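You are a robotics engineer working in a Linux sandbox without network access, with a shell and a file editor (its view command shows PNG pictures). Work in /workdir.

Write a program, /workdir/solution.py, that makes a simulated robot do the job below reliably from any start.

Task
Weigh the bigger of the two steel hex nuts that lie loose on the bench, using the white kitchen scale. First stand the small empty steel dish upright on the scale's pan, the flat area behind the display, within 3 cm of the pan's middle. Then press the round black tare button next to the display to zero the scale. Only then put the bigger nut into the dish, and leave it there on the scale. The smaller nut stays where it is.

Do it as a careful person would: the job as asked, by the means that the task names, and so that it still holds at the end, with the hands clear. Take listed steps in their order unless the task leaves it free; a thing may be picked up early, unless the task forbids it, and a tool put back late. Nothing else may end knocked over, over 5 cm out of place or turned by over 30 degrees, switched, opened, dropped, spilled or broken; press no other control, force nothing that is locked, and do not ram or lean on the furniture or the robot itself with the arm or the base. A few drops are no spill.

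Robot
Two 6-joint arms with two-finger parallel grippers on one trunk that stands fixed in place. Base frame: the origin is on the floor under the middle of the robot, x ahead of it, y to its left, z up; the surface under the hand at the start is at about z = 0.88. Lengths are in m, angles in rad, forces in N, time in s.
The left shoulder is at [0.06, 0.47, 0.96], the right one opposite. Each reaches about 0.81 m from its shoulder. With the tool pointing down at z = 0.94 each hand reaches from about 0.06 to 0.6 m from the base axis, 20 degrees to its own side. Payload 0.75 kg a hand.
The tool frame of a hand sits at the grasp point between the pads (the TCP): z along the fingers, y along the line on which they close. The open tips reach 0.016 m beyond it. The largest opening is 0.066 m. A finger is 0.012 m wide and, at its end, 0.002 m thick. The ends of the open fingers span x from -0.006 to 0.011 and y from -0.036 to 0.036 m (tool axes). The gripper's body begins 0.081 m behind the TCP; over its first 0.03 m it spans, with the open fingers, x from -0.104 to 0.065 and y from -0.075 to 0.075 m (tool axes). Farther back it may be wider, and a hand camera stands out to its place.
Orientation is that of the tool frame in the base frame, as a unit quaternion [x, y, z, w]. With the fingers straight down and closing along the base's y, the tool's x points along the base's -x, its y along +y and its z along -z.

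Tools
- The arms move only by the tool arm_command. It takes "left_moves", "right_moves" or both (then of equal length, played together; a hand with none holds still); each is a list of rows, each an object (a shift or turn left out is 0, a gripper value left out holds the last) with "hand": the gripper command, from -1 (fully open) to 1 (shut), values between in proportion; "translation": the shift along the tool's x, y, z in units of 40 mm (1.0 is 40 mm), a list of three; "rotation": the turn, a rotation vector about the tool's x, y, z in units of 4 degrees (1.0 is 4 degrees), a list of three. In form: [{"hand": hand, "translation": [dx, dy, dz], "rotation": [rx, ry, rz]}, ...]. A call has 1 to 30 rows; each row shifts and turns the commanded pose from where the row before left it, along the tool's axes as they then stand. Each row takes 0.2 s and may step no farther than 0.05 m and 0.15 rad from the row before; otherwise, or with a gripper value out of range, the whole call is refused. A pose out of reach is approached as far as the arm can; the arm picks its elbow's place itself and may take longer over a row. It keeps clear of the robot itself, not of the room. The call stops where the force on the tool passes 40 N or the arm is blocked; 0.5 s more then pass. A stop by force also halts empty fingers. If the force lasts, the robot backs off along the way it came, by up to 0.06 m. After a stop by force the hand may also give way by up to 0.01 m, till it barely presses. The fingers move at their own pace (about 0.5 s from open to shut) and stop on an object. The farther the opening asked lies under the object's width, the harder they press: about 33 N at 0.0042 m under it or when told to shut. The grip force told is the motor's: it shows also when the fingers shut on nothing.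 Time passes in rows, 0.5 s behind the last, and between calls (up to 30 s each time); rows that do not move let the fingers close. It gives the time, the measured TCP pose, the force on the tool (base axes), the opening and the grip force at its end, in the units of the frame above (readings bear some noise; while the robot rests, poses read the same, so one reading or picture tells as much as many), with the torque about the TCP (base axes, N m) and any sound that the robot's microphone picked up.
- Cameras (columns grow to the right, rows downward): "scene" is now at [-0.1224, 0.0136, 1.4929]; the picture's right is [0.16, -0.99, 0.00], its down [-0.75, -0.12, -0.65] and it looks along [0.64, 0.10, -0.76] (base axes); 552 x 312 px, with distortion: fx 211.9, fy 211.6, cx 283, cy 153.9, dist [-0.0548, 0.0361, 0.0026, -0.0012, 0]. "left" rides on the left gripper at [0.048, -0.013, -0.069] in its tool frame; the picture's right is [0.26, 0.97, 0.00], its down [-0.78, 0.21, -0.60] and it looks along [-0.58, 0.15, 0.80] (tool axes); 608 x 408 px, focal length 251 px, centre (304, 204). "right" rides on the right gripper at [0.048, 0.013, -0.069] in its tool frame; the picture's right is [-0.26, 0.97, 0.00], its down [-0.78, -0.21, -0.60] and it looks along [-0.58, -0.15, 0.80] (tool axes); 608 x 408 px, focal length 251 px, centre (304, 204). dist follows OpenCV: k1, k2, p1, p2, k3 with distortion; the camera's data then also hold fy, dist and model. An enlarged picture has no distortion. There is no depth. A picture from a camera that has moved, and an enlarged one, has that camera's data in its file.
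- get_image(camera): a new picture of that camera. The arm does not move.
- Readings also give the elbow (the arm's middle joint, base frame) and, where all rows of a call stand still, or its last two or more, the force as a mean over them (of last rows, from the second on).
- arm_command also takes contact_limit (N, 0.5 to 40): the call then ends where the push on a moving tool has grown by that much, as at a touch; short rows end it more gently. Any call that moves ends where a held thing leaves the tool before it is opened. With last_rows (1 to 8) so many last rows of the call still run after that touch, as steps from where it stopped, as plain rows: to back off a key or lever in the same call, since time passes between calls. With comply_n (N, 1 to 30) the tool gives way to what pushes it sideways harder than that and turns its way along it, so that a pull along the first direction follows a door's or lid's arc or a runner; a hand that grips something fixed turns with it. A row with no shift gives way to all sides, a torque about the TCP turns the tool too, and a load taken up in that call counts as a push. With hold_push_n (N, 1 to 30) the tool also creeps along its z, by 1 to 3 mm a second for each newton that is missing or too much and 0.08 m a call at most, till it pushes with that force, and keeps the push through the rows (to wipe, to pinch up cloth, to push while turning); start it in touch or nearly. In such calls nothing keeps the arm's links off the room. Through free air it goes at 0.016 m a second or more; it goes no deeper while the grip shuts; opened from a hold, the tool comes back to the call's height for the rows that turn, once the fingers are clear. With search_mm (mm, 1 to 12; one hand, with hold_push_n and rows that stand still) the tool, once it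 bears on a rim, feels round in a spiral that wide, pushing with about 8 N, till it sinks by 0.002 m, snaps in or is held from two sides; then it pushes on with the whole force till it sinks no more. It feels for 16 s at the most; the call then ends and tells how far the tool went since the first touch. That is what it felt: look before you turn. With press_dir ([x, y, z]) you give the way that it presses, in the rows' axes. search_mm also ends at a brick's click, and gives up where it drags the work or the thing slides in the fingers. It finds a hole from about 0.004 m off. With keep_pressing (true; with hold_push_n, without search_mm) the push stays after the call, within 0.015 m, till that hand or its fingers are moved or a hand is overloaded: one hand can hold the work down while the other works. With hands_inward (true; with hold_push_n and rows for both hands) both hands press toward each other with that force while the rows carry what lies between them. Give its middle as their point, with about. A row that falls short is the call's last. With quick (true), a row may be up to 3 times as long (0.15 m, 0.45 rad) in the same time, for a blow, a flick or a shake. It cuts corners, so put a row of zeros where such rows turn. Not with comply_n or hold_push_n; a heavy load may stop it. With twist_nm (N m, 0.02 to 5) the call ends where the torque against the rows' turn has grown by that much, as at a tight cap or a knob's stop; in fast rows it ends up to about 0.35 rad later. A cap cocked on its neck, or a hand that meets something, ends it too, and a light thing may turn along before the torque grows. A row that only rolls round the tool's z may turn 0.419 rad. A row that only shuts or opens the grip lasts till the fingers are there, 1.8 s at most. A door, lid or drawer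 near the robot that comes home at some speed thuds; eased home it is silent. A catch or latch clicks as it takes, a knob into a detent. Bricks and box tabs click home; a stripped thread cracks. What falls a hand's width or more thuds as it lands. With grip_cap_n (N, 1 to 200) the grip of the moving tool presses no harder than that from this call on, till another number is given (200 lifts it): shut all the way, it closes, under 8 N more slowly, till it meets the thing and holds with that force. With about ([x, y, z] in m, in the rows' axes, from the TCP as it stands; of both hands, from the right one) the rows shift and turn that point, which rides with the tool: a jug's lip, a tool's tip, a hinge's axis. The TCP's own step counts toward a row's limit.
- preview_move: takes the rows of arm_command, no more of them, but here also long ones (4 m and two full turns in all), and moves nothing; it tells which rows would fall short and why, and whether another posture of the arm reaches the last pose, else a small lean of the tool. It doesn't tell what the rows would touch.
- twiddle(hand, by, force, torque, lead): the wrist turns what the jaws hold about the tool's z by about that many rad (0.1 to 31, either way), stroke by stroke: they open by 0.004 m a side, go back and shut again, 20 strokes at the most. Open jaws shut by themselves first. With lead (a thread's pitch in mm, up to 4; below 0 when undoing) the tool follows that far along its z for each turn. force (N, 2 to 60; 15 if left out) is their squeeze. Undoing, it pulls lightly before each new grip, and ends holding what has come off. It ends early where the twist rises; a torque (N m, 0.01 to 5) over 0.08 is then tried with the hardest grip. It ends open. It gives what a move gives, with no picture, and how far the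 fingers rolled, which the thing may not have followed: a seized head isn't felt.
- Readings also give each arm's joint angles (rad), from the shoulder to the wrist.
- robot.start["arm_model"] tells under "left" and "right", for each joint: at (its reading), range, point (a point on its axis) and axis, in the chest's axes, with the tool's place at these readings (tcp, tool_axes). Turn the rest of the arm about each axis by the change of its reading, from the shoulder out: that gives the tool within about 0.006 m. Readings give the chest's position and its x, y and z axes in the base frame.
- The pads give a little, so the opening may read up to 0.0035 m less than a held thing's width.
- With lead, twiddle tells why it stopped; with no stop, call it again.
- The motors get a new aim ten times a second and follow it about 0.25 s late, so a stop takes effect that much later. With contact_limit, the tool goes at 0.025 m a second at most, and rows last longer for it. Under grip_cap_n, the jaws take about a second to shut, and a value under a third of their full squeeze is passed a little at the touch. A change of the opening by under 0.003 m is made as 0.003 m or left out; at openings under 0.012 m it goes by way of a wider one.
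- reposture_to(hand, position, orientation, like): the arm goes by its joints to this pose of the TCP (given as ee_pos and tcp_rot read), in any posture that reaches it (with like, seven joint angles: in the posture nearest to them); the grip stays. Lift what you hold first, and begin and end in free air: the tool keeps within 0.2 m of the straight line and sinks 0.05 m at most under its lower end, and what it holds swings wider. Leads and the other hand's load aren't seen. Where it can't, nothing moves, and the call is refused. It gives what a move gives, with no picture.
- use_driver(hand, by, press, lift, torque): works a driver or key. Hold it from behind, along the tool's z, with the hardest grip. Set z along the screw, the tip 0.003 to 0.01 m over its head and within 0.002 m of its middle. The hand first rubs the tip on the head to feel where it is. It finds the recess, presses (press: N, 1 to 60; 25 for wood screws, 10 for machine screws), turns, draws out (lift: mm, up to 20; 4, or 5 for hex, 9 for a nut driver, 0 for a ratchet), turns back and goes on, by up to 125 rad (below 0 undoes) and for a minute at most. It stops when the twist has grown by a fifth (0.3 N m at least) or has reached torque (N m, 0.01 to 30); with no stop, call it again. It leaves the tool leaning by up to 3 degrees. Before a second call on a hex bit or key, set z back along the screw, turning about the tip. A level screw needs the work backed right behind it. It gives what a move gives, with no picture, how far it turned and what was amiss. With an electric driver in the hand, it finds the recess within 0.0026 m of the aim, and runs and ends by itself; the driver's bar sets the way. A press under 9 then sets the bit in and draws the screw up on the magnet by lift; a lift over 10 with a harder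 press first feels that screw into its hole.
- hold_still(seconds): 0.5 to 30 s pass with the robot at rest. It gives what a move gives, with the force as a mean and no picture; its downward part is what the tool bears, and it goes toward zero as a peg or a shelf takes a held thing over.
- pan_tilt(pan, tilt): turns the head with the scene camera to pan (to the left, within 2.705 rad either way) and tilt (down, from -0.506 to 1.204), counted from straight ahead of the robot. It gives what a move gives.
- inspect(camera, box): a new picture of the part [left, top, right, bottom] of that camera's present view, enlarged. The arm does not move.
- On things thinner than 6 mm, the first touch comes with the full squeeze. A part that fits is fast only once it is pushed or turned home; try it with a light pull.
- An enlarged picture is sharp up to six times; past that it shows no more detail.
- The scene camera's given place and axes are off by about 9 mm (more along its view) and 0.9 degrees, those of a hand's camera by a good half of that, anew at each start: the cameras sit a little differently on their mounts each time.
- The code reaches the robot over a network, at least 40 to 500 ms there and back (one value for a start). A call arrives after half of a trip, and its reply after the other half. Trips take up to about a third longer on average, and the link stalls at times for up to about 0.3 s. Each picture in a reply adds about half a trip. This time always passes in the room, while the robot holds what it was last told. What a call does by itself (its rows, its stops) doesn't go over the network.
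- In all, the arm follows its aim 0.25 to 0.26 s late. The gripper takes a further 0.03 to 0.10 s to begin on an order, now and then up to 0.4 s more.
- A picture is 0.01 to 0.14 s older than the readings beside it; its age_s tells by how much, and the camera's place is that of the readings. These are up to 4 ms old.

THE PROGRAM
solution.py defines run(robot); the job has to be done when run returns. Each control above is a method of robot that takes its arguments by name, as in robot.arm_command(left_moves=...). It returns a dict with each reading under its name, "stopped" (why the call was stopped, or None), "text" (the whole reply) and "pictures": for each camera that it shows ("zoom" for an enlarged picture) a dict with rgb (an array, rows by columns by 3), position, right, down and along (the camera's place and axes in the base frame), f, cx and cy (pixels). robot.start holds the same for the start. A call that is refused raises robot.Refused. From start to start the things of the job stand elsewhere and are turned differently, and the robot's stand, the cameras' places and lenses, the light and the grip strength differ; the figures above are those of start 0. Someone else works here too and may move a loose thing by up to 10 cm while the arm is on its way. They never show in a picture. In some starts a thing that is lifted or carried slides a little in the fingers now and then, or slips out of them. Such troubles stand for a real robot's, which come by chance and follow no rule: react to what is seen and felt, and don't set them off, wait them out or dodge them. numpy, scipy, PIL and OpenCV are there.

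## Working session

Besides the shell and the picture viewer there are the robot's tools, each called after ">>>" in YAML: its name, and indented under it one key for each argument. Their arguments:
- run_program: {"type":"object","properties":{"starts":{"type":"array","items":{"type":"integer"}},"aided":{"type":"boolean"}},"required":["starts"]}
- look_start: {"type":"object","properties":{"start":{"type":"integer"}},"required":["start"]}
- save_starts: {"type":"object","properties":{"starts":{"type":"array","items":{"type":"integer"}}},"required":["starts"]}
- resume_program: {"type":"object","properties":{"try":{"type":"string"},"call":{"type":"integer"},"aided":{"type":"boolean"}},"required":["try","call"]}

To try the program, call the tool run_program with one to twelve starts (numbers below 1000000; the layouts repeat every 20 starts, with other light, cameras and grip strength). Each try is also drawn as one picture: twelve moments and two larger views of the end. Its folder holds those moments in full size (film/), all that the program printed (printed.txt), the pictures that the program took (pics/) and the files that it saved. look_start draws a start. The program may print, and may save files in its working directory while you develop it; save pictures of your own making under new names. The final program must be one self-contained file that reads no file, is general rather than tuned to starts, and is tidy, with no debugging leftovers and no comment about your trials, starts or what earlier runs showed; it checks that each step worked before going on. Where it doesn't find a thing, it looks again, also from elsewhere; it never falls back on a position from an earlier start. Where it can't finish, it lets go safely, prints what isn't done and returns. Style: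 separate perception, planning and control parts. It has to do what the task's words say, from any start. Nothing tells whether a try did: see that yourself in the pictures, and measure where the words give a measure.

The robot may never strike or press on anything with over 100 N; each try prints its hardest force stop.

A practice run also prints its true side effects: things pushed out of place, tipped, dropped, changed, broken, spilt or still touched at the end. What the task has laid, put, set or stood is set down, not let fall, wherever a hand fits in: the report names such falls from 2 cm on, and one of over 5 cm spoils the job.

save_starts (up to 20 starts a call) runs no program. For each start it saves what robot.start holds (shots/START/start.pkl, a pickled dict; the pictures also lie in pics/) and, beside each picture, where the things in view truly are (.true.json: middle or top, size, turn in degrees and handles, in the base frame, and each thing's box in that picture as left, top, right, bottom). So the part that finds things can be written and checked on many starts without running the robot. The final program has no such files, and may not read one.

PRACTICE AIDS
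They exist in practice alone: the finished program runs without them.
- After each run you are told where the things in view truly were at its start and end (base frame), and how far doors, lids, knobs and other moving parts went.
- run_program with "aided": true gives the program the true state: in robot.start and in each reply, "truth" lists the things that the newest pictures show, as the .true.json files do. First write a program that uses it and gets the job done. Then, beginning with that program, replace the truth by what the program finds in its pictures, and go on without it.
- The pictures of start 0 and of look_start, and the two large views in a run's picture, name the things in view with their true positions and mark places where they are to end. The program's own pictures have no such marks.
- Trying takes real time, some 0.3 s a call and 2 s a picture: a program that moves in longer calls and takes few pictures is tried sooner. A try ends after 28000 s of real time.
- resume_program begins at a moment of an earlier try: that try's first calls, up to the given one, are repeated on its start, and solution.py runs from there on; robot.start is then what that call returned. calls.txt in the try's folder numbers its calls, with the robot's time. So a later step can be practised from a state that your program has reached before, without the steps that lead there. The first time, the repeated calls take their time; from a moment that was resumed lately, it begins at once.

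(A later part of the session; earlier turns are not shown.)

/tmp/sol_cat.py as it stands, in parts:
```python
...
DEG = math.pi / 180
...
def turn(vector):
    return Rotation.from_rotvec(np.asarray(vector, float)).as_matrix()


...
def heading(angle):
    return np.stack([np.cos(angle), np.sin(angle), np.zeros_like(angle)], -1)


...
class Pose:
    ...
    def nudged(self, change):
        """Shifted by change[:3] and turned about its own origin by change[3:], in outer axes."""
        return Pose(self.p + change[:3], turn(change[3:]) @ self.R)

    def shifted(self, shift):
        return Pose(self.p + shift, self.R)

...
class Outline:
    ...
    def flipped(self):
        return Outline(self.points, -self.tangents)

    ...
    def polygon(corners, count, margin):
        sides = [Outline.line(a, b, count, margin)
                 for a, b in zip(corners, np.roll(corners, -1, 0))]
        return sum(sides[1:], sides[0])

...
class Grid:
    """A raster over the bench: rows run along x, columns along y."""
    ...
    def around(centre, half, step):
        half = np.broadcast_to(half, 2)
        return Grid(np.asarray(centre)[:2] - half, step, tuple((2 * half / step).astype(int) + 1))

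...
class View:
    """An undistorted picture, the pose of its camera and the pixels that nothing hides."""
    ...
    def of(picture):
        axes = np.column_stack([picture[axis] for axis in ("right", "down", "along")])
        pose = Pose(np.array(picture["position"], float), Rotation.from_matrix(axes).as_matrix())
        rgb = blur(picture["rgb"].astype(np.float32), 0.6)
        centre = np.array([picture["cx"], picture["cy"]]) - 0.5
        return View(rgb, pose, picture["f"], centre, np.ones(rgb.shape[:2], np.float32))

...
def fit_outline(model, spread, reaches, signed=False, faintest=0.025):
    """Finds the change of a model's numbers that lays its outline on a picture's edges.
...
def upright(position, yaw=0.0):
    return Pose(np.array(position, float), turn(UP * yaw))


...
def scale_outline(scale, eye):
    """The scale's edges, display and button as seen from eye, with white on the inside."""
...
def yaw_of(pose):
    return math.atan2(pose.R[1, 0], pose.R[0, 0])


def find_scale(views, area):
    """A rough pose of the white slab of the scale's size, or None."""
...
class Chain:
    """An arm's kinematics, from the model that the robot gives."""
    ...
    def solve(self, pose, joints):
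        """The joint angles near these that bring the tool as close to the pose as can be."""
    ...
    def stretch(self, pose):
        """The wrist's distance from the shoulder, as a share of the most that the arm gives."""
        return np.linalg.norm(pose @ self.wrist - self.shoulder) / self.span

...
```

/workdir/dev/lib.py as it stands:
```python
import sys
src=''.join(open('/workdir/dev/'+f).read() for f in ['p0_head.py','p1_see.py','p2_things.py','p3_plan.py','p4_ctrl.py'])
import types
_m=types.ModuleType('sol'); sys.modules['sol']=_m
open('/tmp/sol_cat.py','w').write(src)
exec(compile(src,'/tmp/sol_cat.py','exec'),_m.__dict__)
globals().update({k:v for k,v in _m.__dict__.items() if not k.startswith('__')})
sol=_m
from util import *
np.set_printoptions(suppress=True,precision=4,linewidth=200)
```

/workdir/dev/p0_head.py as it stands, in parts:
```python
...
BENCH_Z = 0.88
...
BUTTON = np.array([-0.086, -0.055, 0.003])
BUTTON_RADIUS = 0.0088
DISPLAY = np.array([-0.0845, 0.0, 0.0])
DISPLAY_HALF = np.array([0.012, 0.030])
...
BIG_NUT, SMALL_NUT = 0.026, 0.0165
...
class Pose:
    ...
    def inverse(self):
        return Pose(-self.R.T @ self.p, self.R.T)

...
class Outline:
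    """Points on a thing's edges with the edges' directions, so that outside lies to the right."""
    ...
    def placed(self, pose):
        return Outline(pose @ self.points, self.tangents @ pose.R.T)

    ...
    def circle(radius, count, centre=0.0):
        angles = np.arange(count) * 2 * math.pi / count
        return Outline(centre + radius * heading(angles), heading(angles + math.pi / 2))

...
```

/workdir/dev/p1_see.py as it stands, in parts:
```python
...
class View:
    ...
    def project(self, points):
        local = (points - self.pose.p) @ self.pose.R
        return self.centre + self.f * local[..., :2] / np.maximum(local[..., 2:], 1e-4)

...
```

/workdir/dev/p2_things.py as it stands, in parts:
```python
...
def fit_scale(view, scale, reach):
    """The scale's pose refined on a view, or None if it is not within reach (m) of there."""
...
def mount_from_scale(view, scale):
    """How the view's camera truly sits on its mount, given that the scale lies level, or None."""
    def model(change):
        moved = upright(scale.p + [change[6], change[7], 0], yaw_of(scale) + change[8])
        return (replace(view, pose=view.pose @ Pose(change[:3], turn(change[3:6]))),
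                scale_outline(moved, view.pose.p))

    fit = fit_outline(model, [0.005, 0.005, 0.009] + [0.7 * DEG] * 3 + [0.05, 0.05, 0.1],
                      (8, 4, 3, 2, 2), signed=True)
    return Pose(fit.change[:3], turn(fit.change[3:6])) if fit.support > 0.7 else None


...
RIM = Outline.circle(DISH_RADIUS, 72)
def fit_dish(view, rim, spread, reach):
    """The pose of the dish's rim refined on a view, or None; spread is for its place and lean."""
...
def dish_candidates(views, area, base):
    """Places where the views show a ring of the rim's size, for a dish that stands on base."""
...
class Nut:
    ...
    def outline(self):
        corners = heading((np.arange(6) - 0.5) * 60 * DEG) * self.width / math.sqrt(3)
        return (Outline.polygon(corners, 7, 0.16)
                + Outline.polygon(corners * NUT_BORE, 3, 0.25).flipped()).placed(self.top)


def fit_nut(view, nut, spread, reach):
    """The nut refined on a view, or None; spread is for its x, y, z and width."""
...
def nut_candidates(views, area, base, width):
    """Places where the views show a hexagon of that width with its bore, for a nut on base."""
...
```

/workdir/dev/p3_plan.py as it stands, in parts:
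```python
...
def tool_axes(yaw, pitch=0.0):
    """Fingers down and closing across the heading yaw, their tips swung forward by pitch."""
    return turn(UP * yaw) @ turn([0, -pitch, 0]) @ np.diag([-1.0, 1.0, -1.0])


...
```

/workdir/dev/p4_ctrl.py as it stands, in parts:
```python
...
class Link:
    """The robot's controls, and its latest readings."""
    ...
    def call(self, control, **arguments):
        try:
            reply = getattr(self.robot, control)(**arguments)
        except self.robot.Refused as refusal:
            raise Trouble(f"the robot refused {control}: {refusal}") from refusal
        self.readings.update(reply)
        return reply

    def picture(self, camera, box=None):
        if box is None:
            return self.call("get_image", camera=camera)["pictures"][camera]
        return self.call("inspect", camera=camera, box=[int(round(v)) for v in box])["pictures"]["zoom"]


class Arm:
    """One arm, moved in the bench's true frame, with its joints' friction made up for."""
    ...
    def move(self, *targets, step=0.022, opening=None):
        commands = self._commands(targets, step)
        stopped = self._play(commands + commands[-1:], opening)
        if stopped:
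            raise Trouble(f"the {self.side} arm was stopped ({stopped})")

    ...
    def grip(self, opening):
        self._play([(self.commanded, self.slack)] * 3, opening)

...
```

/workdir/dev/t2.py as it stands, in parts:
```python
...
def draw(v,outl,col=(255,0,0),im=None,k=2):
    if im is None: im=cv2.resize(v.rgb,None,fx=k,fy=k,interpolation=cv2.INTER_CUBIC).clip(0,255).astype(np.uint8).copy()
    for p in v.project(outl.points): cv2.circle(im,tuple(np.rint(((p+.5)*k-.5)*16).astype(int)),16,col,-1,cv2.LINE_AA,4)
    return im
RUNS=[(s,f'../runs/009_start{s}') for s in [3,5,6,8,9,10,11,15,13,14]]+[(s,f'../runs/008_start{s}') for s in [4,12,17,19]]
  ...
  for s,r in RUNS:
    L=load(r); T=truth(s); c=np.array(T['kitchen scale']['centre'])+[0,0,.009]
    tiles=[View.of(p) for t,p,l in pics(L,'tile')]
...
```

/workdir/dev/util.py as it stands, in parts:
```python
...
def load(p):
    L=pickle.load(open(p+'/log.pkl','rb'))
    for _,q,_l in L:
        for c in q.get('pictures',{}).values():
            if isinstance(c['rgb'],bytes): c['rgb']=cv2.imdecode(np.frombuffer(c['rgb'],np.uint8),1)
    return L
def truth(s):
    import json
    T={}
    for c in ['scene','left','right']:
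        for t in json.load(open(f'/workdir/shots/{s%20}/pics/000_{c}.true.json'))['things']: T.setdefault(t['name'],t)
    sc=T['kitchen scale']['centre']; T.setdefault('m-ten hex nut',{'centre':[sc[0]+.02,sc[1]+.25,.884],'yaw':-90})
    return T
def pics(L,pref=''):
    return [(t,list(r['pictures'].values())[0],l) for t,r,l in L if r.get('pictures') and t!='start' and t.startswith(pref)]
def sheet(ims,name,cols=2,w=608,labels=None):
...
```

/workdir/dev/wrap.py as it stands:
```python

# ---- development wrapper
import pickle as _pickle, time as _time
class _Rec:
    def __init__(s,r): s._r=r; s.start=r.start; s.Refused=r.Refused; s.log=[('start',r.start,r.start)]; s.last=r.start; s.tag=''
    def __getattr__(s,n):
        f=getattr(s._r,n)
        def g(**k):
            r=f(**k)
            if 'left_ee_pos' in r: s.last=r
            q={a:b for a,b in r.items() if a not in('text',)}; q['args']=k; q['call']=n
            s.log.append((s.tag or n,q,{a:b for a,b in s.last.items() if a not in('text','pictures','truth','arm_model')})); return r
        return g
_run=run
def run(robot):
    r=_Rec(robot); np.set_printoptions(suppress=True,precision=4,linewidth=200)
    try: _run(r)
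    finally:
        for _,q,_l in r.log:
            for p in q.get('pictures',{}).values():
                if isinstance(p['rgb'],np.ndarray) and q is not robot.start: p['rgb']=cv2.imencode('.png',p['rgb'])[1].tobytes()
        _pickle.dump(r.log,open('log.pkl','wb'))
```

```bash
cd /workdir/dev; cat > t4.py <<'E'
from lib import *
from t2 import draw,RUNS
# with true scale pose: fit camera + model numbers
ims=[]
for s,r in RUNS:
    L=load(r); T=truth(s); c=np.array(T['kitchen scale']['centre'])+[0,0,.009]
    tiles=[View.of(p) for t,p,l in pics(L,'tile')]
    sc=find_scale(tiles,Grid.around([.39,0],[.22,.55],.001))
    v=View.of(pics(L,'scale')[0][1])
    def model(ch):
        if len(ch)>9:
            sol.SCALE_PLATE=.004+ch[9]; sol.DISPLAY=np.array([-.0845+ch[10],ch[11],0]); sol.DISPLAY_HALF=np.array([.012+ch[12],.03+ch[13]]); sol.BUTTON=np.array([-.086+ch[14],-.055+ch[15],.003]); sol.BUTTON_RADIUS=.0088+ch[16]
        moved = upright(sc.p + [ch[6], ch[7], 0], yaw_of(sc) + ch[8])
        pose=v.pose @ Pose(ch[:3], turn(ch[3:6]))
        return replace(v, pose=pose), scale_outline(moved, pose.p)
    fit=fit_outline(model,[0.005, 0.005, 0.02] + [0.6 * DEG] * 3 + [0.05, 0.05, 0.1]+[.001]*8,(12,8,4,3,2,2),signed=True)
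    ch=fit.change
    print(s,round(fit.support,2),(ch[:3]*1000).round(1),(ch[3:6]/DEG).round(2),'pos',((sc.p-c)[:2]*1000+ch[6:8]*1000).round(1),round((yaw_of(sc)+ch[8])/DEG,2),(ch[9:]*1000).round(2))
    ims.append(draw(*model(ch)))
sheet(ims[1:2],'a',1,0)
E
python t4.py
```

```text
3 1.0 [ 0.  -0.1 -3.3] [ 0.26 -0.12  0.1 ] pos [ 0.2 -5.1] -0.75 [-0.21 -0.33  0.24 -0.05  0.1   0.18 -0.03  0.17]
5 1.0 [-0.   0.2  7.6] [-0.78 -0.02  0.01] pos [-3.2  8.8] -0.34 [ 0.34 -0.23  0.1  -0.07  0.05  0.12 -0.05  0.18]
6 1.0 [-0.  -0.7 -8.8] [-1.2   0.19 -0.15] pos [-0.1  1.5] 0.62 [ 0.5  -0.33  0.14 -0.03  0.08 -0.06 -0.03  0.06]
8 1.0 [  0.   -1.8 -32.3] [-1.13  0.04 -0.03] pos [-12.1  17.1] 0.65 [ 0.53 -0.5   0.12  0.01  0.01  0.04  0.    0.03]
9 1.0 [-0.1 -0.4 -8. ] [ 0.    0.45 -0.36] pos [-7.7  7.9] 0.62 [ 0.16 -0.07  0.2  -0.07  0.03  0.27 -0.03  0.01]
10 1.0 [-0.   0.6 11.6] [ 0.21  0.2  -0.17] pos [-10.1  -9.6] -0.43 [-0.22 -0.33  0.18 -0.03  0.07  0.26 -0.08  0.14]
11 1.0 [ -0.   -1.5 -33. ] [ 0.59 -0.09  0.08] pos [-8.9 -6.8] 0.42 [-0.03 -0.11 -0.12 -0.08  0.06  0.3  -0.13  0.17]
15 1.0 [  0.   -1.  -17.3] [-0.65 -0.17  0.14] pos [ 2.  -1.7] -0.12 [ 0.45 -0.22  0.09 -0.05  0.01  0.16 -0.02  0.15]
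13 1.0 [ 0.  -0.5 -9.4] [-0.31 -0.1   0.09] pos [-10.7   1.7] 0.27 [ 0.01 -0.4   0.19 -0.07  0.06  0.09 -0.04  0.16]
14 1.0 [0.  0.2 3.8] [-0.09 -0.13  0.12] pos [-13.2   5.2] 0.51 [ 0.06 -0.23  0.21 -0.01  0.08  0.23 -0.03  0.14]
4 1.0 [ 0.  -0.4 -7.4] [-0.17 -0.19  0.16] pos [-14.8  -7.9] -1.05 [ 0.21 -0.18  0.35 -0.09  0.04  0.24 -0.    0.  ]
12 1.0 [  0.1  -1.  -21.6] [ 0.05 -0.33  0.25] pos [  4.2 -11.3] -1.62 [ 0.1  -0.26  0.39  0.    0.05  0.2   0.01  0.12]
17 1.0 [ 0.1 -0.4 -8. ] [-0.1  -0.44  0.36] pos [-8.  -3.1] -0.6 [ 0.05 -0.37  0.41 -0.11  0.08  0.15  0.03  0.16]
19 0.45 [ 0.  -0.  -0.6] [ 0.04  0.01 -0.  ] pos [ 0.4 23.4] 0.49 [-0.05 -0.05  0.14  0.03 -0.14  0.   -0.14  0.14]
```

```bash
cd /workdir/dev; python - <<'E'
s=open('p0_head.py').read()
s=s.replace("DISPLAY = np.array([-0.0845, 0.0, 0.0])","DISPLAY = np.array([-0.085, 0.0, 0.0])").replace("BUTTON_RADIUS = 0.0088","BUTTON_RADIUS = 0.009")
open('p0_head.py','w').write(s)
s=open('p2_things.py').read()
s=s.replace("""[0.005, 0.005, 0.009] + [0.7 * DEG] * 3 + [0.05, 0.05, 0.1],
                      (8, 4, 3, 2, 2), signed=True)""","""[0.005, 0.005, 0.02] + [0.6 * DEG] * 3 + [0.05, 0.05, 0.1],
                      (14, 8, 4, 3, 2, 2), signed=True)""")
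open('p2_things.py','w').write(s)
E
cat > t5.py <<'E'
from lib import *
from t2 import draw,RUNS
ims=[]
for s,r in RUNS[:-1]:
    L=load(r); T=truth(s); c=np.array(T['kitchen scale']['centre'])+[0,0,.009]
    tiles=[View.of(p) for t,p,l in pics(L,'tile')]
    area=Grid.around([.39,0],[.22,.55],.001)
    sc=find_scale(tiles,area)
    v=View.of(pics(L,'scale')[0][1])
    m=mount_from_scale(v,sc)
    fix=lambda v:replace(v,pose=v.pose@m)
    tiles=[fix(t) for t in tiles]; v=fix(v)
    sc=fit_scale(v,find_scale(tiles,area),.006)
    W=upright(c)@sc.inverse()
    vd=fix(View.of(pics(L,'dish')[0][1])); vn=fix(View.of(pics(L,'nut')[0][1]))
    dc=dish_candidates(tiles,area,BENCH_Z); nc=nut_candidates(tiles,area,BENCH_Z,BIG_NUT); ns=nut_candidates(tiles,area,BENCH_Z,SMALL_NUT)
    d=fit_dish(vd,dc[0][1],[.005,.005,1e-4,1e-3,1e-3],.003)
    n=fit_nut(vn,nc[0][1],[.003,.003,1e-4,.003],.002)
    print(s,[round(float(a),2) for a,_ in dc],[round(float(a),2) for a,_ in nc],[round(float(a),2) for a,_ in ns],
      'dish',d and ((W@d.p-T['grit dish']['centre'])[:2]*1000).round(1),'nut',n and (((W@n.top.p-T['m-sixteen hex nut']['centre'])[:2]*1000).round(1),round(n.width*1000,2),round((yaw_of(W@n.top)/DEG-T['m-sixteen hex nut']['yaw'])%60,1)))
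    d=d or dc[0][1]; n=n or nc[0][1]
    im=draw(vd,RIM.placed(d)); draw(vd,Outline.circle(.04,60,[0,0,-.036]).placed(d),(0,0,255),im)
    ims+=[im[:,200:900],draw(vn,n.outline())[:,200:900]]
sheet(ims[:4],'a',2,0)
E
python t5.py
```

```text
3 [0.93, 0.38, 0.38] [0.88, 0.43, 0.4, 0.36] [0.88, 0.65, 0.49, 0.48] dish [-0.  -0.2] nut (array([0.7, 0.4]), np.float64(26.47), 30.4)
5 [0.91, 0.59, 0.46] [0.91, 0.42, 0.4, 0.39] [0.87, 0.61, 0.47, 0.47] dish [-0.1  0.2] nut (array([0.8, 0.4]), np.float64(26.54), 30.3)
6 [0.94, 0.4, 0.35] [0.94, 0.43, 0.41, 0.37] [0.88, 0.68, 0.49, 0.48] dish None nut (array([1.3, 0.9]), np.float64(26.64), 30.6)
8 [0.93, 0.4, 0.38] [0.9, 0.42, 0.41, 0.4] [0.85, 0.6, 0.49, 0.47] dish [-0.4  0.1] nut (array([1. , 0.4]), np.float64(26.6), 29.8)
9 [0.92, 0.39, 0.39] [0.92, 0.44, 0.43, 0.42] [0.88, 0.65, 0.5, 0.49] dish None nut (array([1.3, 0.6]), np.float64(26.62), 29.4)
10 [0.92, 0.44, 0.39] [0.92, 0.46, 0.39, 0.37] [0.89, 0.59, 0.49, 0.45] dish [ 0.1 -0.2] nut (array([1.1, 1.2]), np.float64(26.52), 29.6)
11 [0.95, 0.59, 0.38] [0.92, 0.41, 0.39, 0.37] [0.86, 0.53, 0.48, 0.48] dish None nut (array([1.3, 0.9]), np.float64(26.52), 30.4)
15 [0.92, 0.4, 0.34] [0.86, 0.43, 0.4, 0.39] [0.82, 0.62, 0.48, 0.47] dish None nut (array([0.5, 0.4]), np.float64(26.4), 30.7)
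13 [0.93, 0.4, 0.39] [0.89, 0.44, 0.41, 0.37] [0.88, 0.54, 0.47, 0.47] dish None nut (array([1.1, 1.4]), np.float64(26.58), 30.5)
14 [0.94, 0.38, 0.38] [0.93, 0.45, 0.41, 0.37] [0.89, 0.61, 0.51, 0.47] dish None nut (array([1.1, 1.2]), np.float64(26.54), 30.0)
4 [0.93, 0.41, 0.4] [0.89, 0.41, 0.41, 0.41] [0.87, 0.65, 0.5, 0.5] dish [0.1 0. ] nut (array([1., 1.]), np.float64(26.56), 30.4)
12 [0.95, 0.42, 0.4] [0.92, 0.45, 0.41, 0.39] [0.87, 0.6, 0.49, 0.47] dish [ 0.5 -0.3] nut (array([0.9, 0.6]), np.float64(26.51), 30.2)
17 [0.95, 0.41, 0.39] [0.88, 0.4, 0.4, 0.38] [0.88, 0.62, 0.49, 0.48] dish [ 0.8 -0.6] nut (array([0.5, 1. ]), np.float64(26.37), 29.9)
```

View /workdir/dev/a.png

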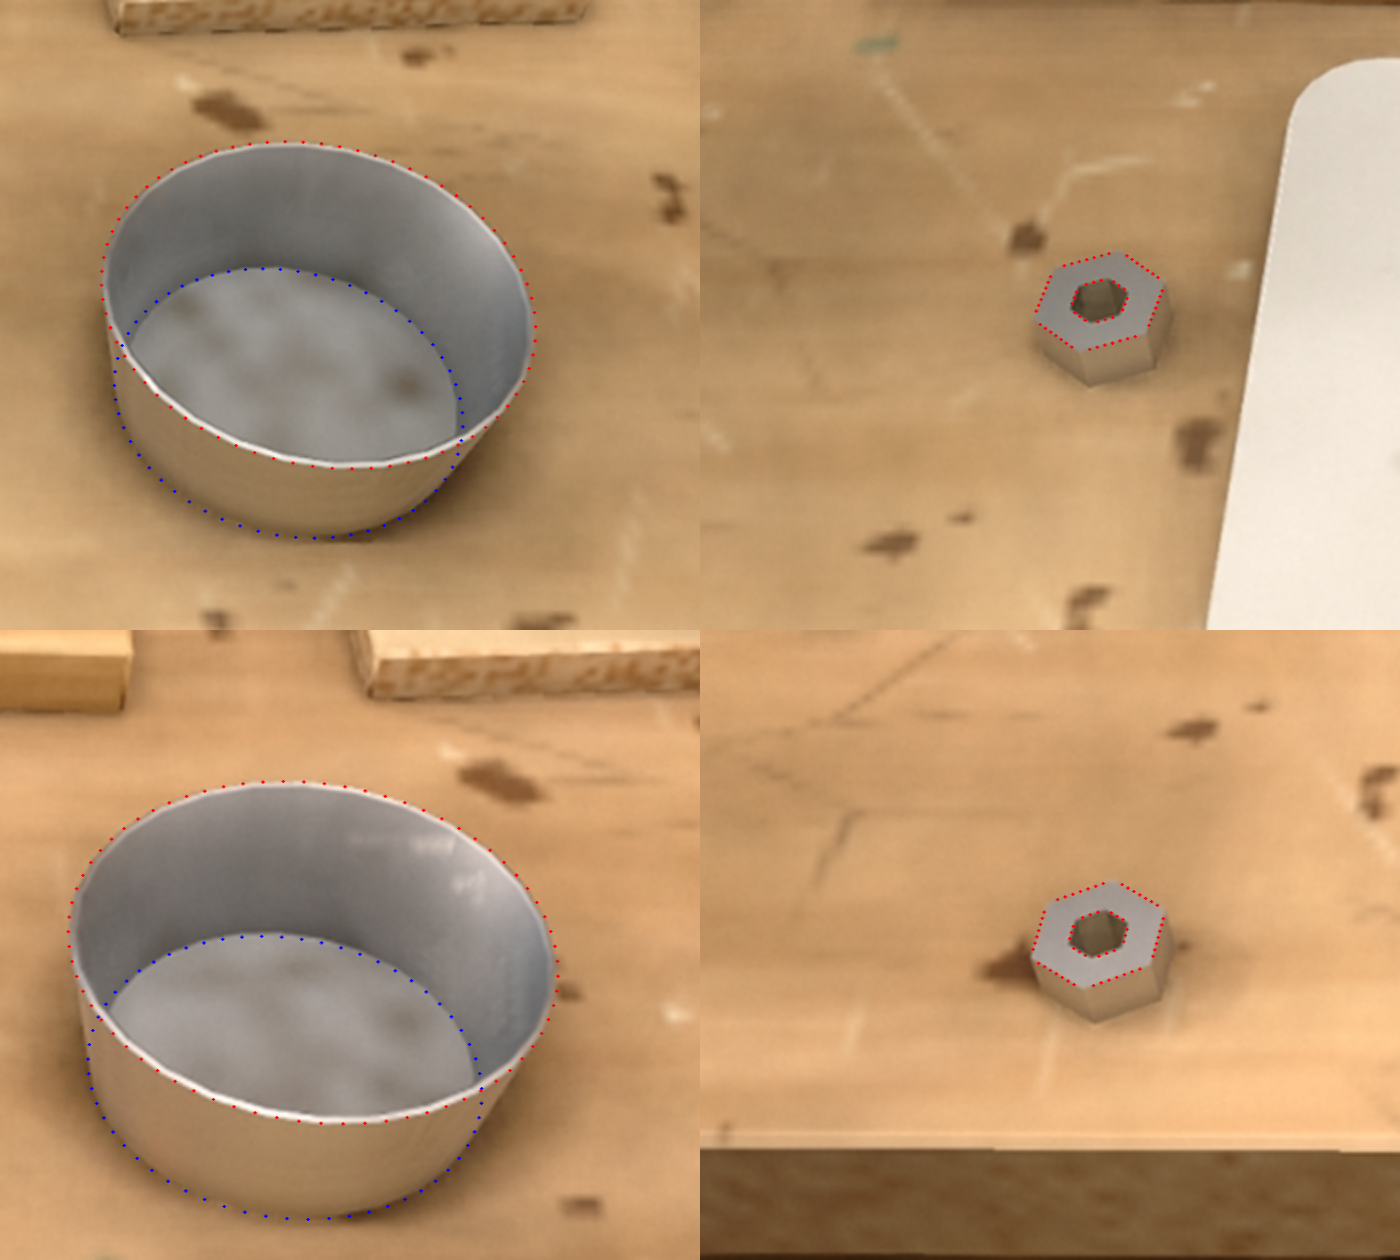

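```bash
cd /workdir/dev; cat > t6.py <<'E'
from lib import *
from t2 import draw,RUNS
ims=[]
for s,r in RUNS[:-1]:
    L=load(r); T=truth(s); c=np.array(T['kitchen scale']['centre'])+[0,0,.009]
    tiles=[View.of(p) for t,p,l in pics(L,'tile')]
    area=Grid.around([.39,0],[.22,.55],.001)
    sc=find_scale(tiles,area)
    v=View.of(pics(L,'scale')[0][1])
    m=mount_from_scale(v,sc)
    fix=lambda v:replace(v,pose=v.pose@m)
    tiles=[fix(t) for t in tiles]; v=fix(v)
    sc=fit_scale(v,find_scale(tiles,area),.006)
    W=upright(c)@sc.inverse()
    vd=fix(View.of(pics(L,'dish')[0][1])); vn=fix(View.of(pics(L,'nut')[0][1]))
    d=dish_candidates(tiles,area,BENCH_Z)[0][1]; n=nut_candidates(tiles,area,BENCH_Z,BIG_NUT)[0][1]
    fi=fit_outline(lambda c:(vd,Outline.circle(.0467+c[2],72).flipped().placed(d.shifted([c[0],c[1],0]))),[.003,.003,.001],(6,4,3,2),signed=True)
    fo=fit_outline(lambda c:(vd,Outline.circle(.048+c[2],72).placed(d.shifted([c[0],c[1],0]))),[.003,.003,.001],(6,4,3,2),signed=True)
    def hexa(w,flip,c):
        o=Outline.polygon(heading((np.arange(6) - 0.5) * 60 * DEG) * (w+c[2]) / math.sqrt(3),7,.16)
        return vn,(o.flipped() if flip else o).placed(n.top.nudged(np.r_[c[:2],0,0,0,c[3]]))
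    a=fit_outline(lambda c:hexa(.026,0,c),[.003,.003,.002,.1],(4,3,2),signed=True)
    b=fit_outline(lambda c:hexa(.012,1,c),[.003,.003,.002,.1],(4,3,2),signed=True)
    e=lambda p,f,k:((W@(p+np.r_[f.change[:2],0])-T[k]['centre'])[:2]*1000).round(1)
    print(s,'in',round(fi.support,2),round(46.7+fi.change[2]*1e3,2),e(d.p,fi,'grit dish'),'out',round(fo.support,2),round(48+fo.change[2]*1e3,2),e(d.p,fo,'grit dish'),
      '| hex',round(a.support,2),round(26+a.change[2]*1e3,2),e(n.top.p,a,'m-sixteen hex nut'),'bore',round(b.support,2),round(12+b.change[2]*1e3,2),e(n.top.p,b,'m-sixteen hex nut'))
E
python t6.py
```

```text
3 in 0.96 46.22 [-0.1 -0.1] out 0.97 47.72 [-0.2 -0.2] | hex 0.9 26.64 [0.8 0.5] bore 1.0 11.49 [0.8 0.4]
5 in 0.99 46.15 [-0.1  0.3] out 0.81 47.81 [-0.3  0.2] | hex 1.0 26.63 [0.8 0.4] bore 1.0 11.41 [0.9 0.4]
6 in 1.0 46.3 [-0.2 -0. ] out 0.89 47.8 [-0.3 -0.1] | hex 1.0 26.69 [1.3 0.9] bore 1.0 11.41 [1.3 0.9]
8 in 0.99 46.13 [-0.4  0.2] out 0.9 47.77 [-0.5  0.2] | hex 1.0 26.65 [1.  0.4] bore 1.0 11.3 [1.1 0.5]
9 in 0.93 46.08 [-0.2  0.2] out 0.9 47.71 [-0.4  0.1] | hex 1.0 26.7 [1.3 0.5] bore 1.0 11.35 [1.4 0.6]
10 in 0.9 46.18 [-0.  0.] out 0.9 47.69 [-0.1 -0.1] | hex 1.0 25.86 [0.6 1.2] bore 1.0 11.45 [1.2 1.3]
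11 in 0.82 46.28 [-0.  -0.9] out 0.74 47.83 [-0.1 -0.6] | hex 1.0 26.57 [1.3 0.9] bore 1.0 11.45 [1.4 0.9]
15 in 0.92 46.17 [ 0.6 -0.1] out 0.81 47.79 [ 0.5 -0.2] | hex 0.79 25.73 [-0.1  0. ] bore 1.0 11.43 [0.6 0.4]
13 in 0.92 46.14 [-0.4  0.2] out 0.96 47.66 [-0.6  0.1] | hex 0.83 26.64 [1.1 1.4] bore 1.0 11.49 [1.2 1.5]
14 in 0.94 46.38 [ 0.1 -0.3] out 0.96 47.8 [-0.1 -0.3] | hex 1.0 26.63 [1.1 1.2] bore 1.0 11.43 [1.2 1.3]
4 in 0.97 46.07 [0.1 0.2] out 0.83 47.75 [-0.1  0.1] | hex 1.0 26.58 [1. 1.] bore 1.0 11.32 [1.1 1. ]
12 in 0.99 46.25 [ 0.3 -0.2] out 0.9 47.72 [ 0.2 -0.2] | hex 1.0 26.57 [0.9 0.5] bore 1.0 11.48 [0.9 0.6]
17 in 0.97 46.4 [ 0.7 -0.7] out 0.9 47.82 [ 0.6 -0.6] | hex 0.88 25.72 [-0.1  0.8] bore 1.0 11.46 [0.6 1. ]
```

```bash
cd /workdir/dev; cat > probe4.py <<'E'

def boxfor(v,pts):
    px=v.project(np.array(pts)); return np.r_[px.min(0),px.max(0)]
def run(robot):
    L=Link(robot); arms={h:Arm(L,h) for h in('left','right')}
    L.call('pan_tilt',pan=0.0,tilt=0.9)
    arms['left'].move(Pose(np.array([.33,.3,1.17]),tool_axes(0)))
    v=View.of(L.picture('scene'))
    a=arms['right']
    for yaw,pitch,op in[(0,-25,.066),(0,-25,.03),(90,0,0.0)]:
        T=Pose(np.array([.25,-.08,1.02]),tool_axes(yaw*DEG,pitch*DEG)); a.move(T,opening=op); a.grip(op)
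        robot.tag='fing'; L.picture('scene',boxfor(v,[a.pose@np.array([x,y,z]) for x in(-.03,.03) for y in(-.07,.07) for z in(.03,-.09)])); robot.tag=''
E
cat p0_head.py p1_see.py p2_things.py p3_plan.py p4_ctrl.py probe4.py wrap.py > ../solution.py
```

```text
(no output)
```

>>> run_program:
  starts: [0]

```text
start 0: the program ran to its end; ended at 18 s after 12 calls; force stops 0; side effects: none; picture: runs/010_start0/film.png
truly, at the start (base frame, m): grit dish middle [0.406, -0.219, 0.898], turned 94.0 degrees; kitchen scale pan top [0.408, 0.01, 0.898], turned -90.0 degrees; kitchen scale tare button middle [0.304, -0.045, 0.899], slid to -0.0 (shut 0.0, open 0.002); m-sixteen hex nut middle [0.437, 0.3, 0.886], turned -4.0 degrees; kitchen scale middle [0.39, 0.01, 0.889], turned -90.0 degrees; right wire nail middle [0.56, 0.105, 0.926], slid to 0.0 (shut 0.0, open 0.016); left wire nail middle [0.56, 0.175, 0.926], slid to 0.0 (shut 0.0, open 0.016); plywood feeder base middle [0.57, -0.26, 0.886], turned -87.0 degrees; nailed rail middle [0.56, 0.14, 0.897], turned -90.0 degrees; right wood screw middle [0.56, 0.27, 0.925], slid to -0.0 (shut 0.0, open 0.018); mesh vent frame middle [0.595, -0.06, 0.889], turned -92.0 degrees; screwed cleat middle [0.56, 0.31, 0.897], turned -90.0 degrees; beech peg middle [0.64, 0.14, 0.926], slid to 0.0 (shut 0.0, open 0.014); beech makers plaque middle [0.56, -0.42, 0.887], turned -93.0 degrees; pegged joint middle [0.64, 0.14, 0.9], turned -90.0 degrees
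truly, at the end (base frame, m): grit dish middle [0.406, -0.219, 0.898], turned 94.0 degrees; kitchen scale pan top [0.408, 0.01, 0.898], turned -90.0 degrees; kitchen scale tare button middle [0.304, -0.045, 0.899], slid to -0.0 (shut 0.0, open 0.002); m-sixteen hex nut middle [0.437, 0.3, 0.886], turned -4.0 degrees; kitchen scale middle [0.39, 0.01, 0.889], turned -90.0 degrees; m-ten hex nut middle [0.41, 0.26, 0.884], turned -90.0 degrees; right wood screw middle [0.56, 0.27, 0.925], slid to -0.0 (shut 0.0, open 0.018); screwed cleat middle [0.56, 0.31, 0.897], turned -90.0 degrees; left wire nail middle [0.56, 0.175, 0.926], slid to 0.0 (shut 0.0, open 0.016); mesh vent frame middle [0.595, -0.06, 0.889], turned -92.0 degrees; right wire nail middle [0.56, 0.105, 0.926], slid to 0.0 (shut 0.0, open 0.016); plywood feeder base middle [0.57, -0.26, 0.886], turned -87.0 degrees; nailed rail middle [0.56, 0.14, 0.897], turned -90.0 degrees; old batten middle [0.635, 0.31, 0.897], turned -90.0 degrees; beech peg middle [0.64, 0.14, 0.926], slid to 0.0 (shut 0.0, open 0.014); rough spare door middle [0.585, 0.51, 0.886], turned -88.0 degrees
truly, parts that move: kitchen scale tare button slides from 0 (shut) to 2 (open) mm: -0 at the start, -0 to -0 on the way, -0 at the end; right wire nail slides from 0 (shut) to 16 (open) mm: 0 at the start, 0 to 0 on the way, 0 at the end; left wire nail slides from 0 (shut) to 16 (open) mm: 0 at the start, 0 to 0 on the way, 0 at the end; right wood screw slides from 0 (shut) to 18 (open) mm: -0 at the start, -0 to -0 on the way, -0 at the end; beech peg slides from 0 (shut) to 14 (open) mm: 0 at the start, 0 to 0 on the way, 0 at the end
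```

```bash
cd /workdir/dev; cat > t7.py <<'E'
from lib import *
from t2 import draw
L=load('../runs/010_start0'); ims=[]
for t,p,l in pics(L,'fing'):
    v=View.of(p); T=Pose(np.array(l['right_ee_pos']),Rotation.from_quat(l['right_tcp_rot']).as_matrix()); w=l['right_width']
    pts=np.array([[x,y,z] for x in([0.005] if len(ims)<2 else np.arange(-.04,.041,.01)) for y in (np.arange(-.07,.071,.01) if len(ims)<2 else [0]) for z in np.arange(.015,-.09,-.01)])
    ims.append(draw(v,Outline(T@pts,pts)))
sheet(ims,'a',1,900)
E
python t7.py
```

```text
(no output)
```

View /workdir/dev/a.png

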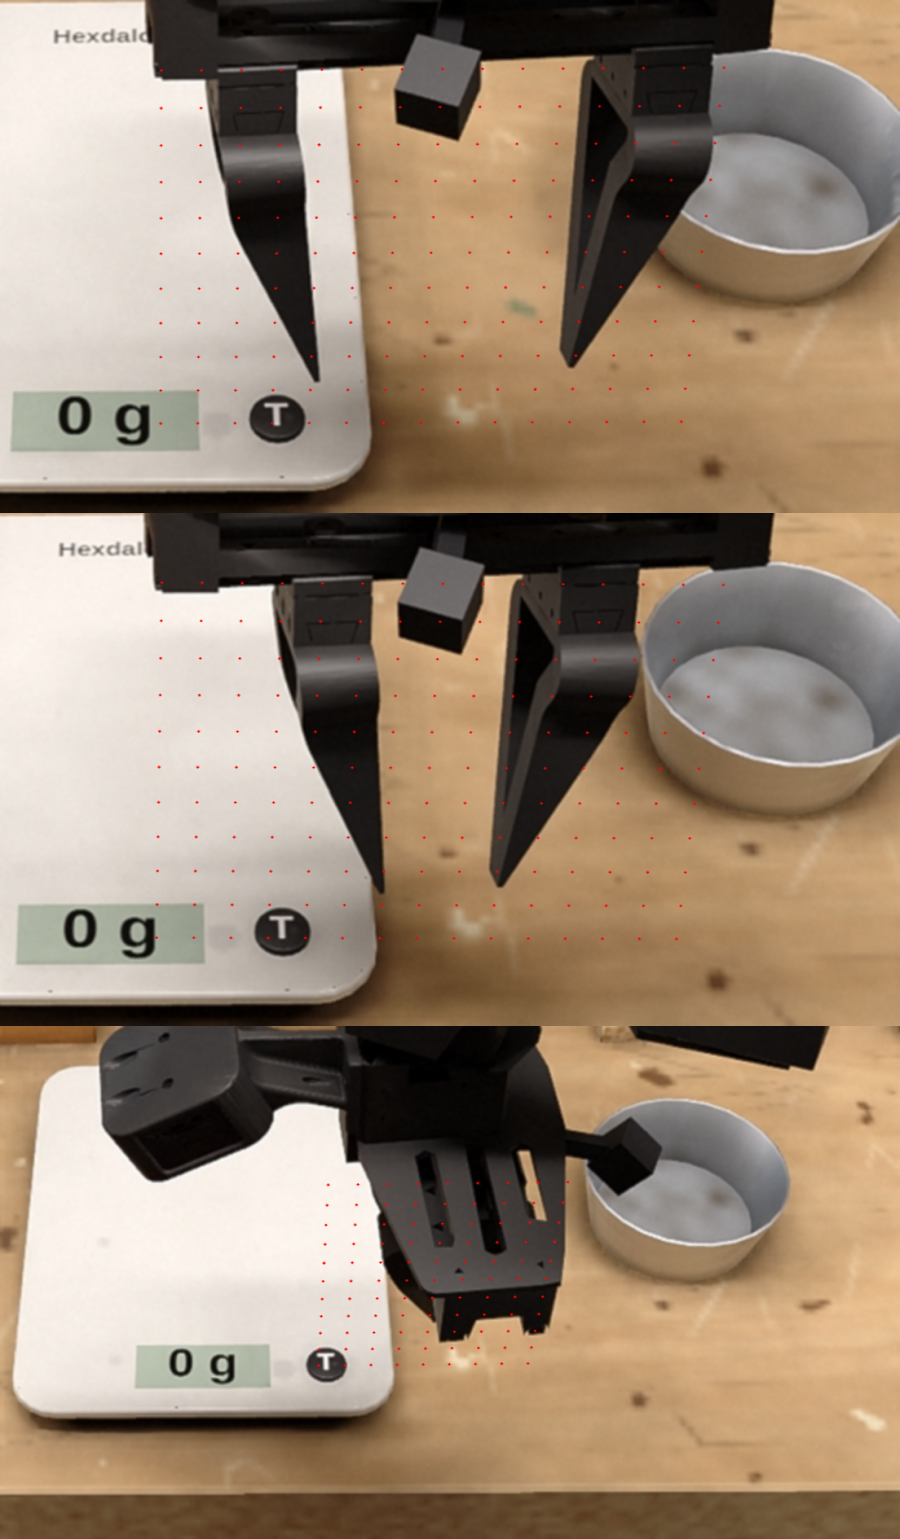

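```bash
cd /workdir/dev; cat > t8.py <<'E'
from lib import *
S=pickle.load(open('../shots/0/start.pkl','rb'))
for side in('left','right'):
    c=Chain(S['arm_model'][side],S['chest position']); print(c.limits.T, c.rest, c.shoulder, c.span,c.wrist)
c=Chain(S['arm_model']['left'],S['chest position'])
for dist in(.2,.3,.4,.5,.56,.62):
  for b in(-50,):
    for pitch in(0,15,25):
      row=[]
      for rel in(-120,-90,-60,0,60,90,120):
        p=c.shoulder+dist*heading(np.array(b*DEG)); p[2]=.9
        j=c.rest.copy(); j=c.solve(Pose(p,tool_axes(b*DEG)),j) if dist<.55 else c.solve(Pose(c.shoulder+.5*heading(np.array(b*DEG))-[0,0,.06],tool_axes(b*DEG)),j)
        T=Pose(p,tool_axes((b+rel)*DEG,pitch*DEG)); j=c.solve(T,j)
        m=np.minimum(j-c.limits[:,0],c.limits[:,1]-j)
        row.append(f'{c.stretch(T):.2f}/{m.min():5.2f}({m.argmin()})')
      print(dist,b,pitch,*row)
E
python t8.py
```

```text
[[-3.0543 -1.8151  0.0349 -3.0543 -1.8326 -3.0543]
 [ 3.0543  1.2217  3.1067  3.0543  2.1991  3.0543]] [1.0453 0.2314 1.1291 0.0003 1.7946 1.0437] [0.06   0.4701 0.9599] 0.6058492660590815 [-0.0001 -0.     -0.1998]
[[-3.0543 -1.8151  0.0349 -3.0543 -1.8326 -3.0543]
 [ 3.0543  1.2217  3.1067  3.0543  2.1991  3.0543]] [0.8646 0.0555 1.3624 0.0002 1.7354 0.8639] [ 0.06   -0.4699  0.9599] 0.6058248702208449 [-0.0001  0.     -0.1997]
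0.2 -50 0 0.40/ 0.60(2) 0.40/ 0.60(2) 0.40/ 0.60(2) 0.40/ 0.60(2) 0.40/ 0.60(2) 0.40/ 0.60(2) 0.40/ 0.60(2)
0.2 -50 15 0.44/ 0.66(5) 0.41/ 0.60(2) 0.37/ 0.53(2) 0.33/ 0.44(2) 0.37/ 0.53(2) 0.41/ 0.60(2) 0.44/ 0.66(5)
0.2 -50 25 0.46/ 0.52(5) 0.41/ 0.61(2) 0.35/ 0.48(2) 0.28/ 0.33(2) 0.35/ 0.48(2) 0.41/ 0.61(2) 0.46/ 0.52(5)
0.3 -50 0 0.55/ 0.92(2) 0.55/ 0.92(2) 0.55/ 0.92(2) 0.55/ 0.93(2) 0.55/ 0.92(2) 0.55/ 0.92(2) 0.55/ 0.92(2)
0.3 -50 15 0.59/ 0.72(5) 0.55/ 0.93(2) 0.51/ 0.84(2) 0.47/ 0.74(2) 0.51/ 0.84(2) 0.55/ 0.93(2) 0.59/ 0.72(5)
0.3 -50 25 0.61/ 0.61(5) 0.55/ 0.94(2) 0.49/ 0.78(2) 0.41/ 0.61(2) 0.49/ 0.78(2) 0.55/ 0.94(2) 0.61/ 0.61(5)
0.4 -50 0 0.70/ 0.96(5) 0.70/ 0.97(1) 0.70/ 0.97(1) 0.70/ 0.97(1) 0.70/ 0.97(1) 0.70/ 0.97(1) 0.70/ 0.96(5)
0.4 -50 15 0.74/ 0.78(5) 0.70/ 0.95(1) 0.66/ 1.03(1) 0.62/ 1.09(2) 0.66/ 1.03(1) 0.70/ 0.95(1) 0.74/ 0.78(5)
0.4 -50 25 0.77/ 0.70(5) 0.70/ 0.92(1) 0.64/ 1.04(1) 0.56/ 0.95(2) 0.64/ 1.04(1) 0.70/ 0.92(1) 0.77/ 0.70(5)
0.5 -50 0 0.86/ 0.66(1) 0.86/ 0.66(1) 0.86/ 0.66(1) 0.86/ 0.66(1) 0.86/ 0.66(1) 0.86/ 0.66(1) 0.86/ 0.66(1)
0.5 -50 15 0.90/ 0.54(1) 0.86/ 0.64(1) 0.82/ 0.73(1) 0.77/ 0.82(1) 0.82/ 0.73(1) 0.86/ 0.64(1) 0.90/ 0.54(1)
0.5 -50 25 0.92/ 0.45(1) 0.86/ 0.61(1) 0.79/ 0.75(1) 0.71/ 0.90(1) 0.79/ 0.75(1) 0.86/ 0.61(1) 0.92/ 0.45(1)
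0.56 -50 0 0.95/ 0.40(1) 0.95/ 0.40(1) 0.95/ 0.40(1) 0.95/ 0.40(1) 0.95/ 0.40(1) 0.95/ 0.40(1) 0.95/ 0.40(1)
0.56 -50 15 0.99/ 0.18(1) 0.95/ 0.38(1) 0.91/ 0.51(1) 0.87/ 0.62(1) 0.91/ 0.51(1) 0.95/ 0.38(1) 0.99/ 0.18(1)
0.56 -50 25 1.02/ 0.07(1) 0.96/ 0.35(1) 0.89/ 0.55(1) 0.81/ 0.72(1) 0.89/ 0.55(1) 0.96/ 0.35(1) 1.02/ 0.07(1)
0.62 -50 0 1.05/ 0.22(1) 1.05/ 0.04(1) 1.05/ 0.05(1) 1.05/ 0.21(1) 1.05/ 0.05(1) 1.05/ 0.04(1) 1.05/ 0.22(1)
0.62 -50 15 1.09/ 0.21(1) 1.05/ 0.14(1) 1.01/ 0.12(1) 0.96/ 0.35(1) 1.01/ 0.12(1) 1.05/ 0.14(1) 1.09/ 0.21(1)
0.62 -50 25 1.12/ 0.20(1) 1.05/ 0.19(1) 0.98/ 0.24(1) 0.91/ 0.50(1) 0.98/ 0.24(1) 1.05/ 0.19(1) 1.12/ 0.20(1)
```

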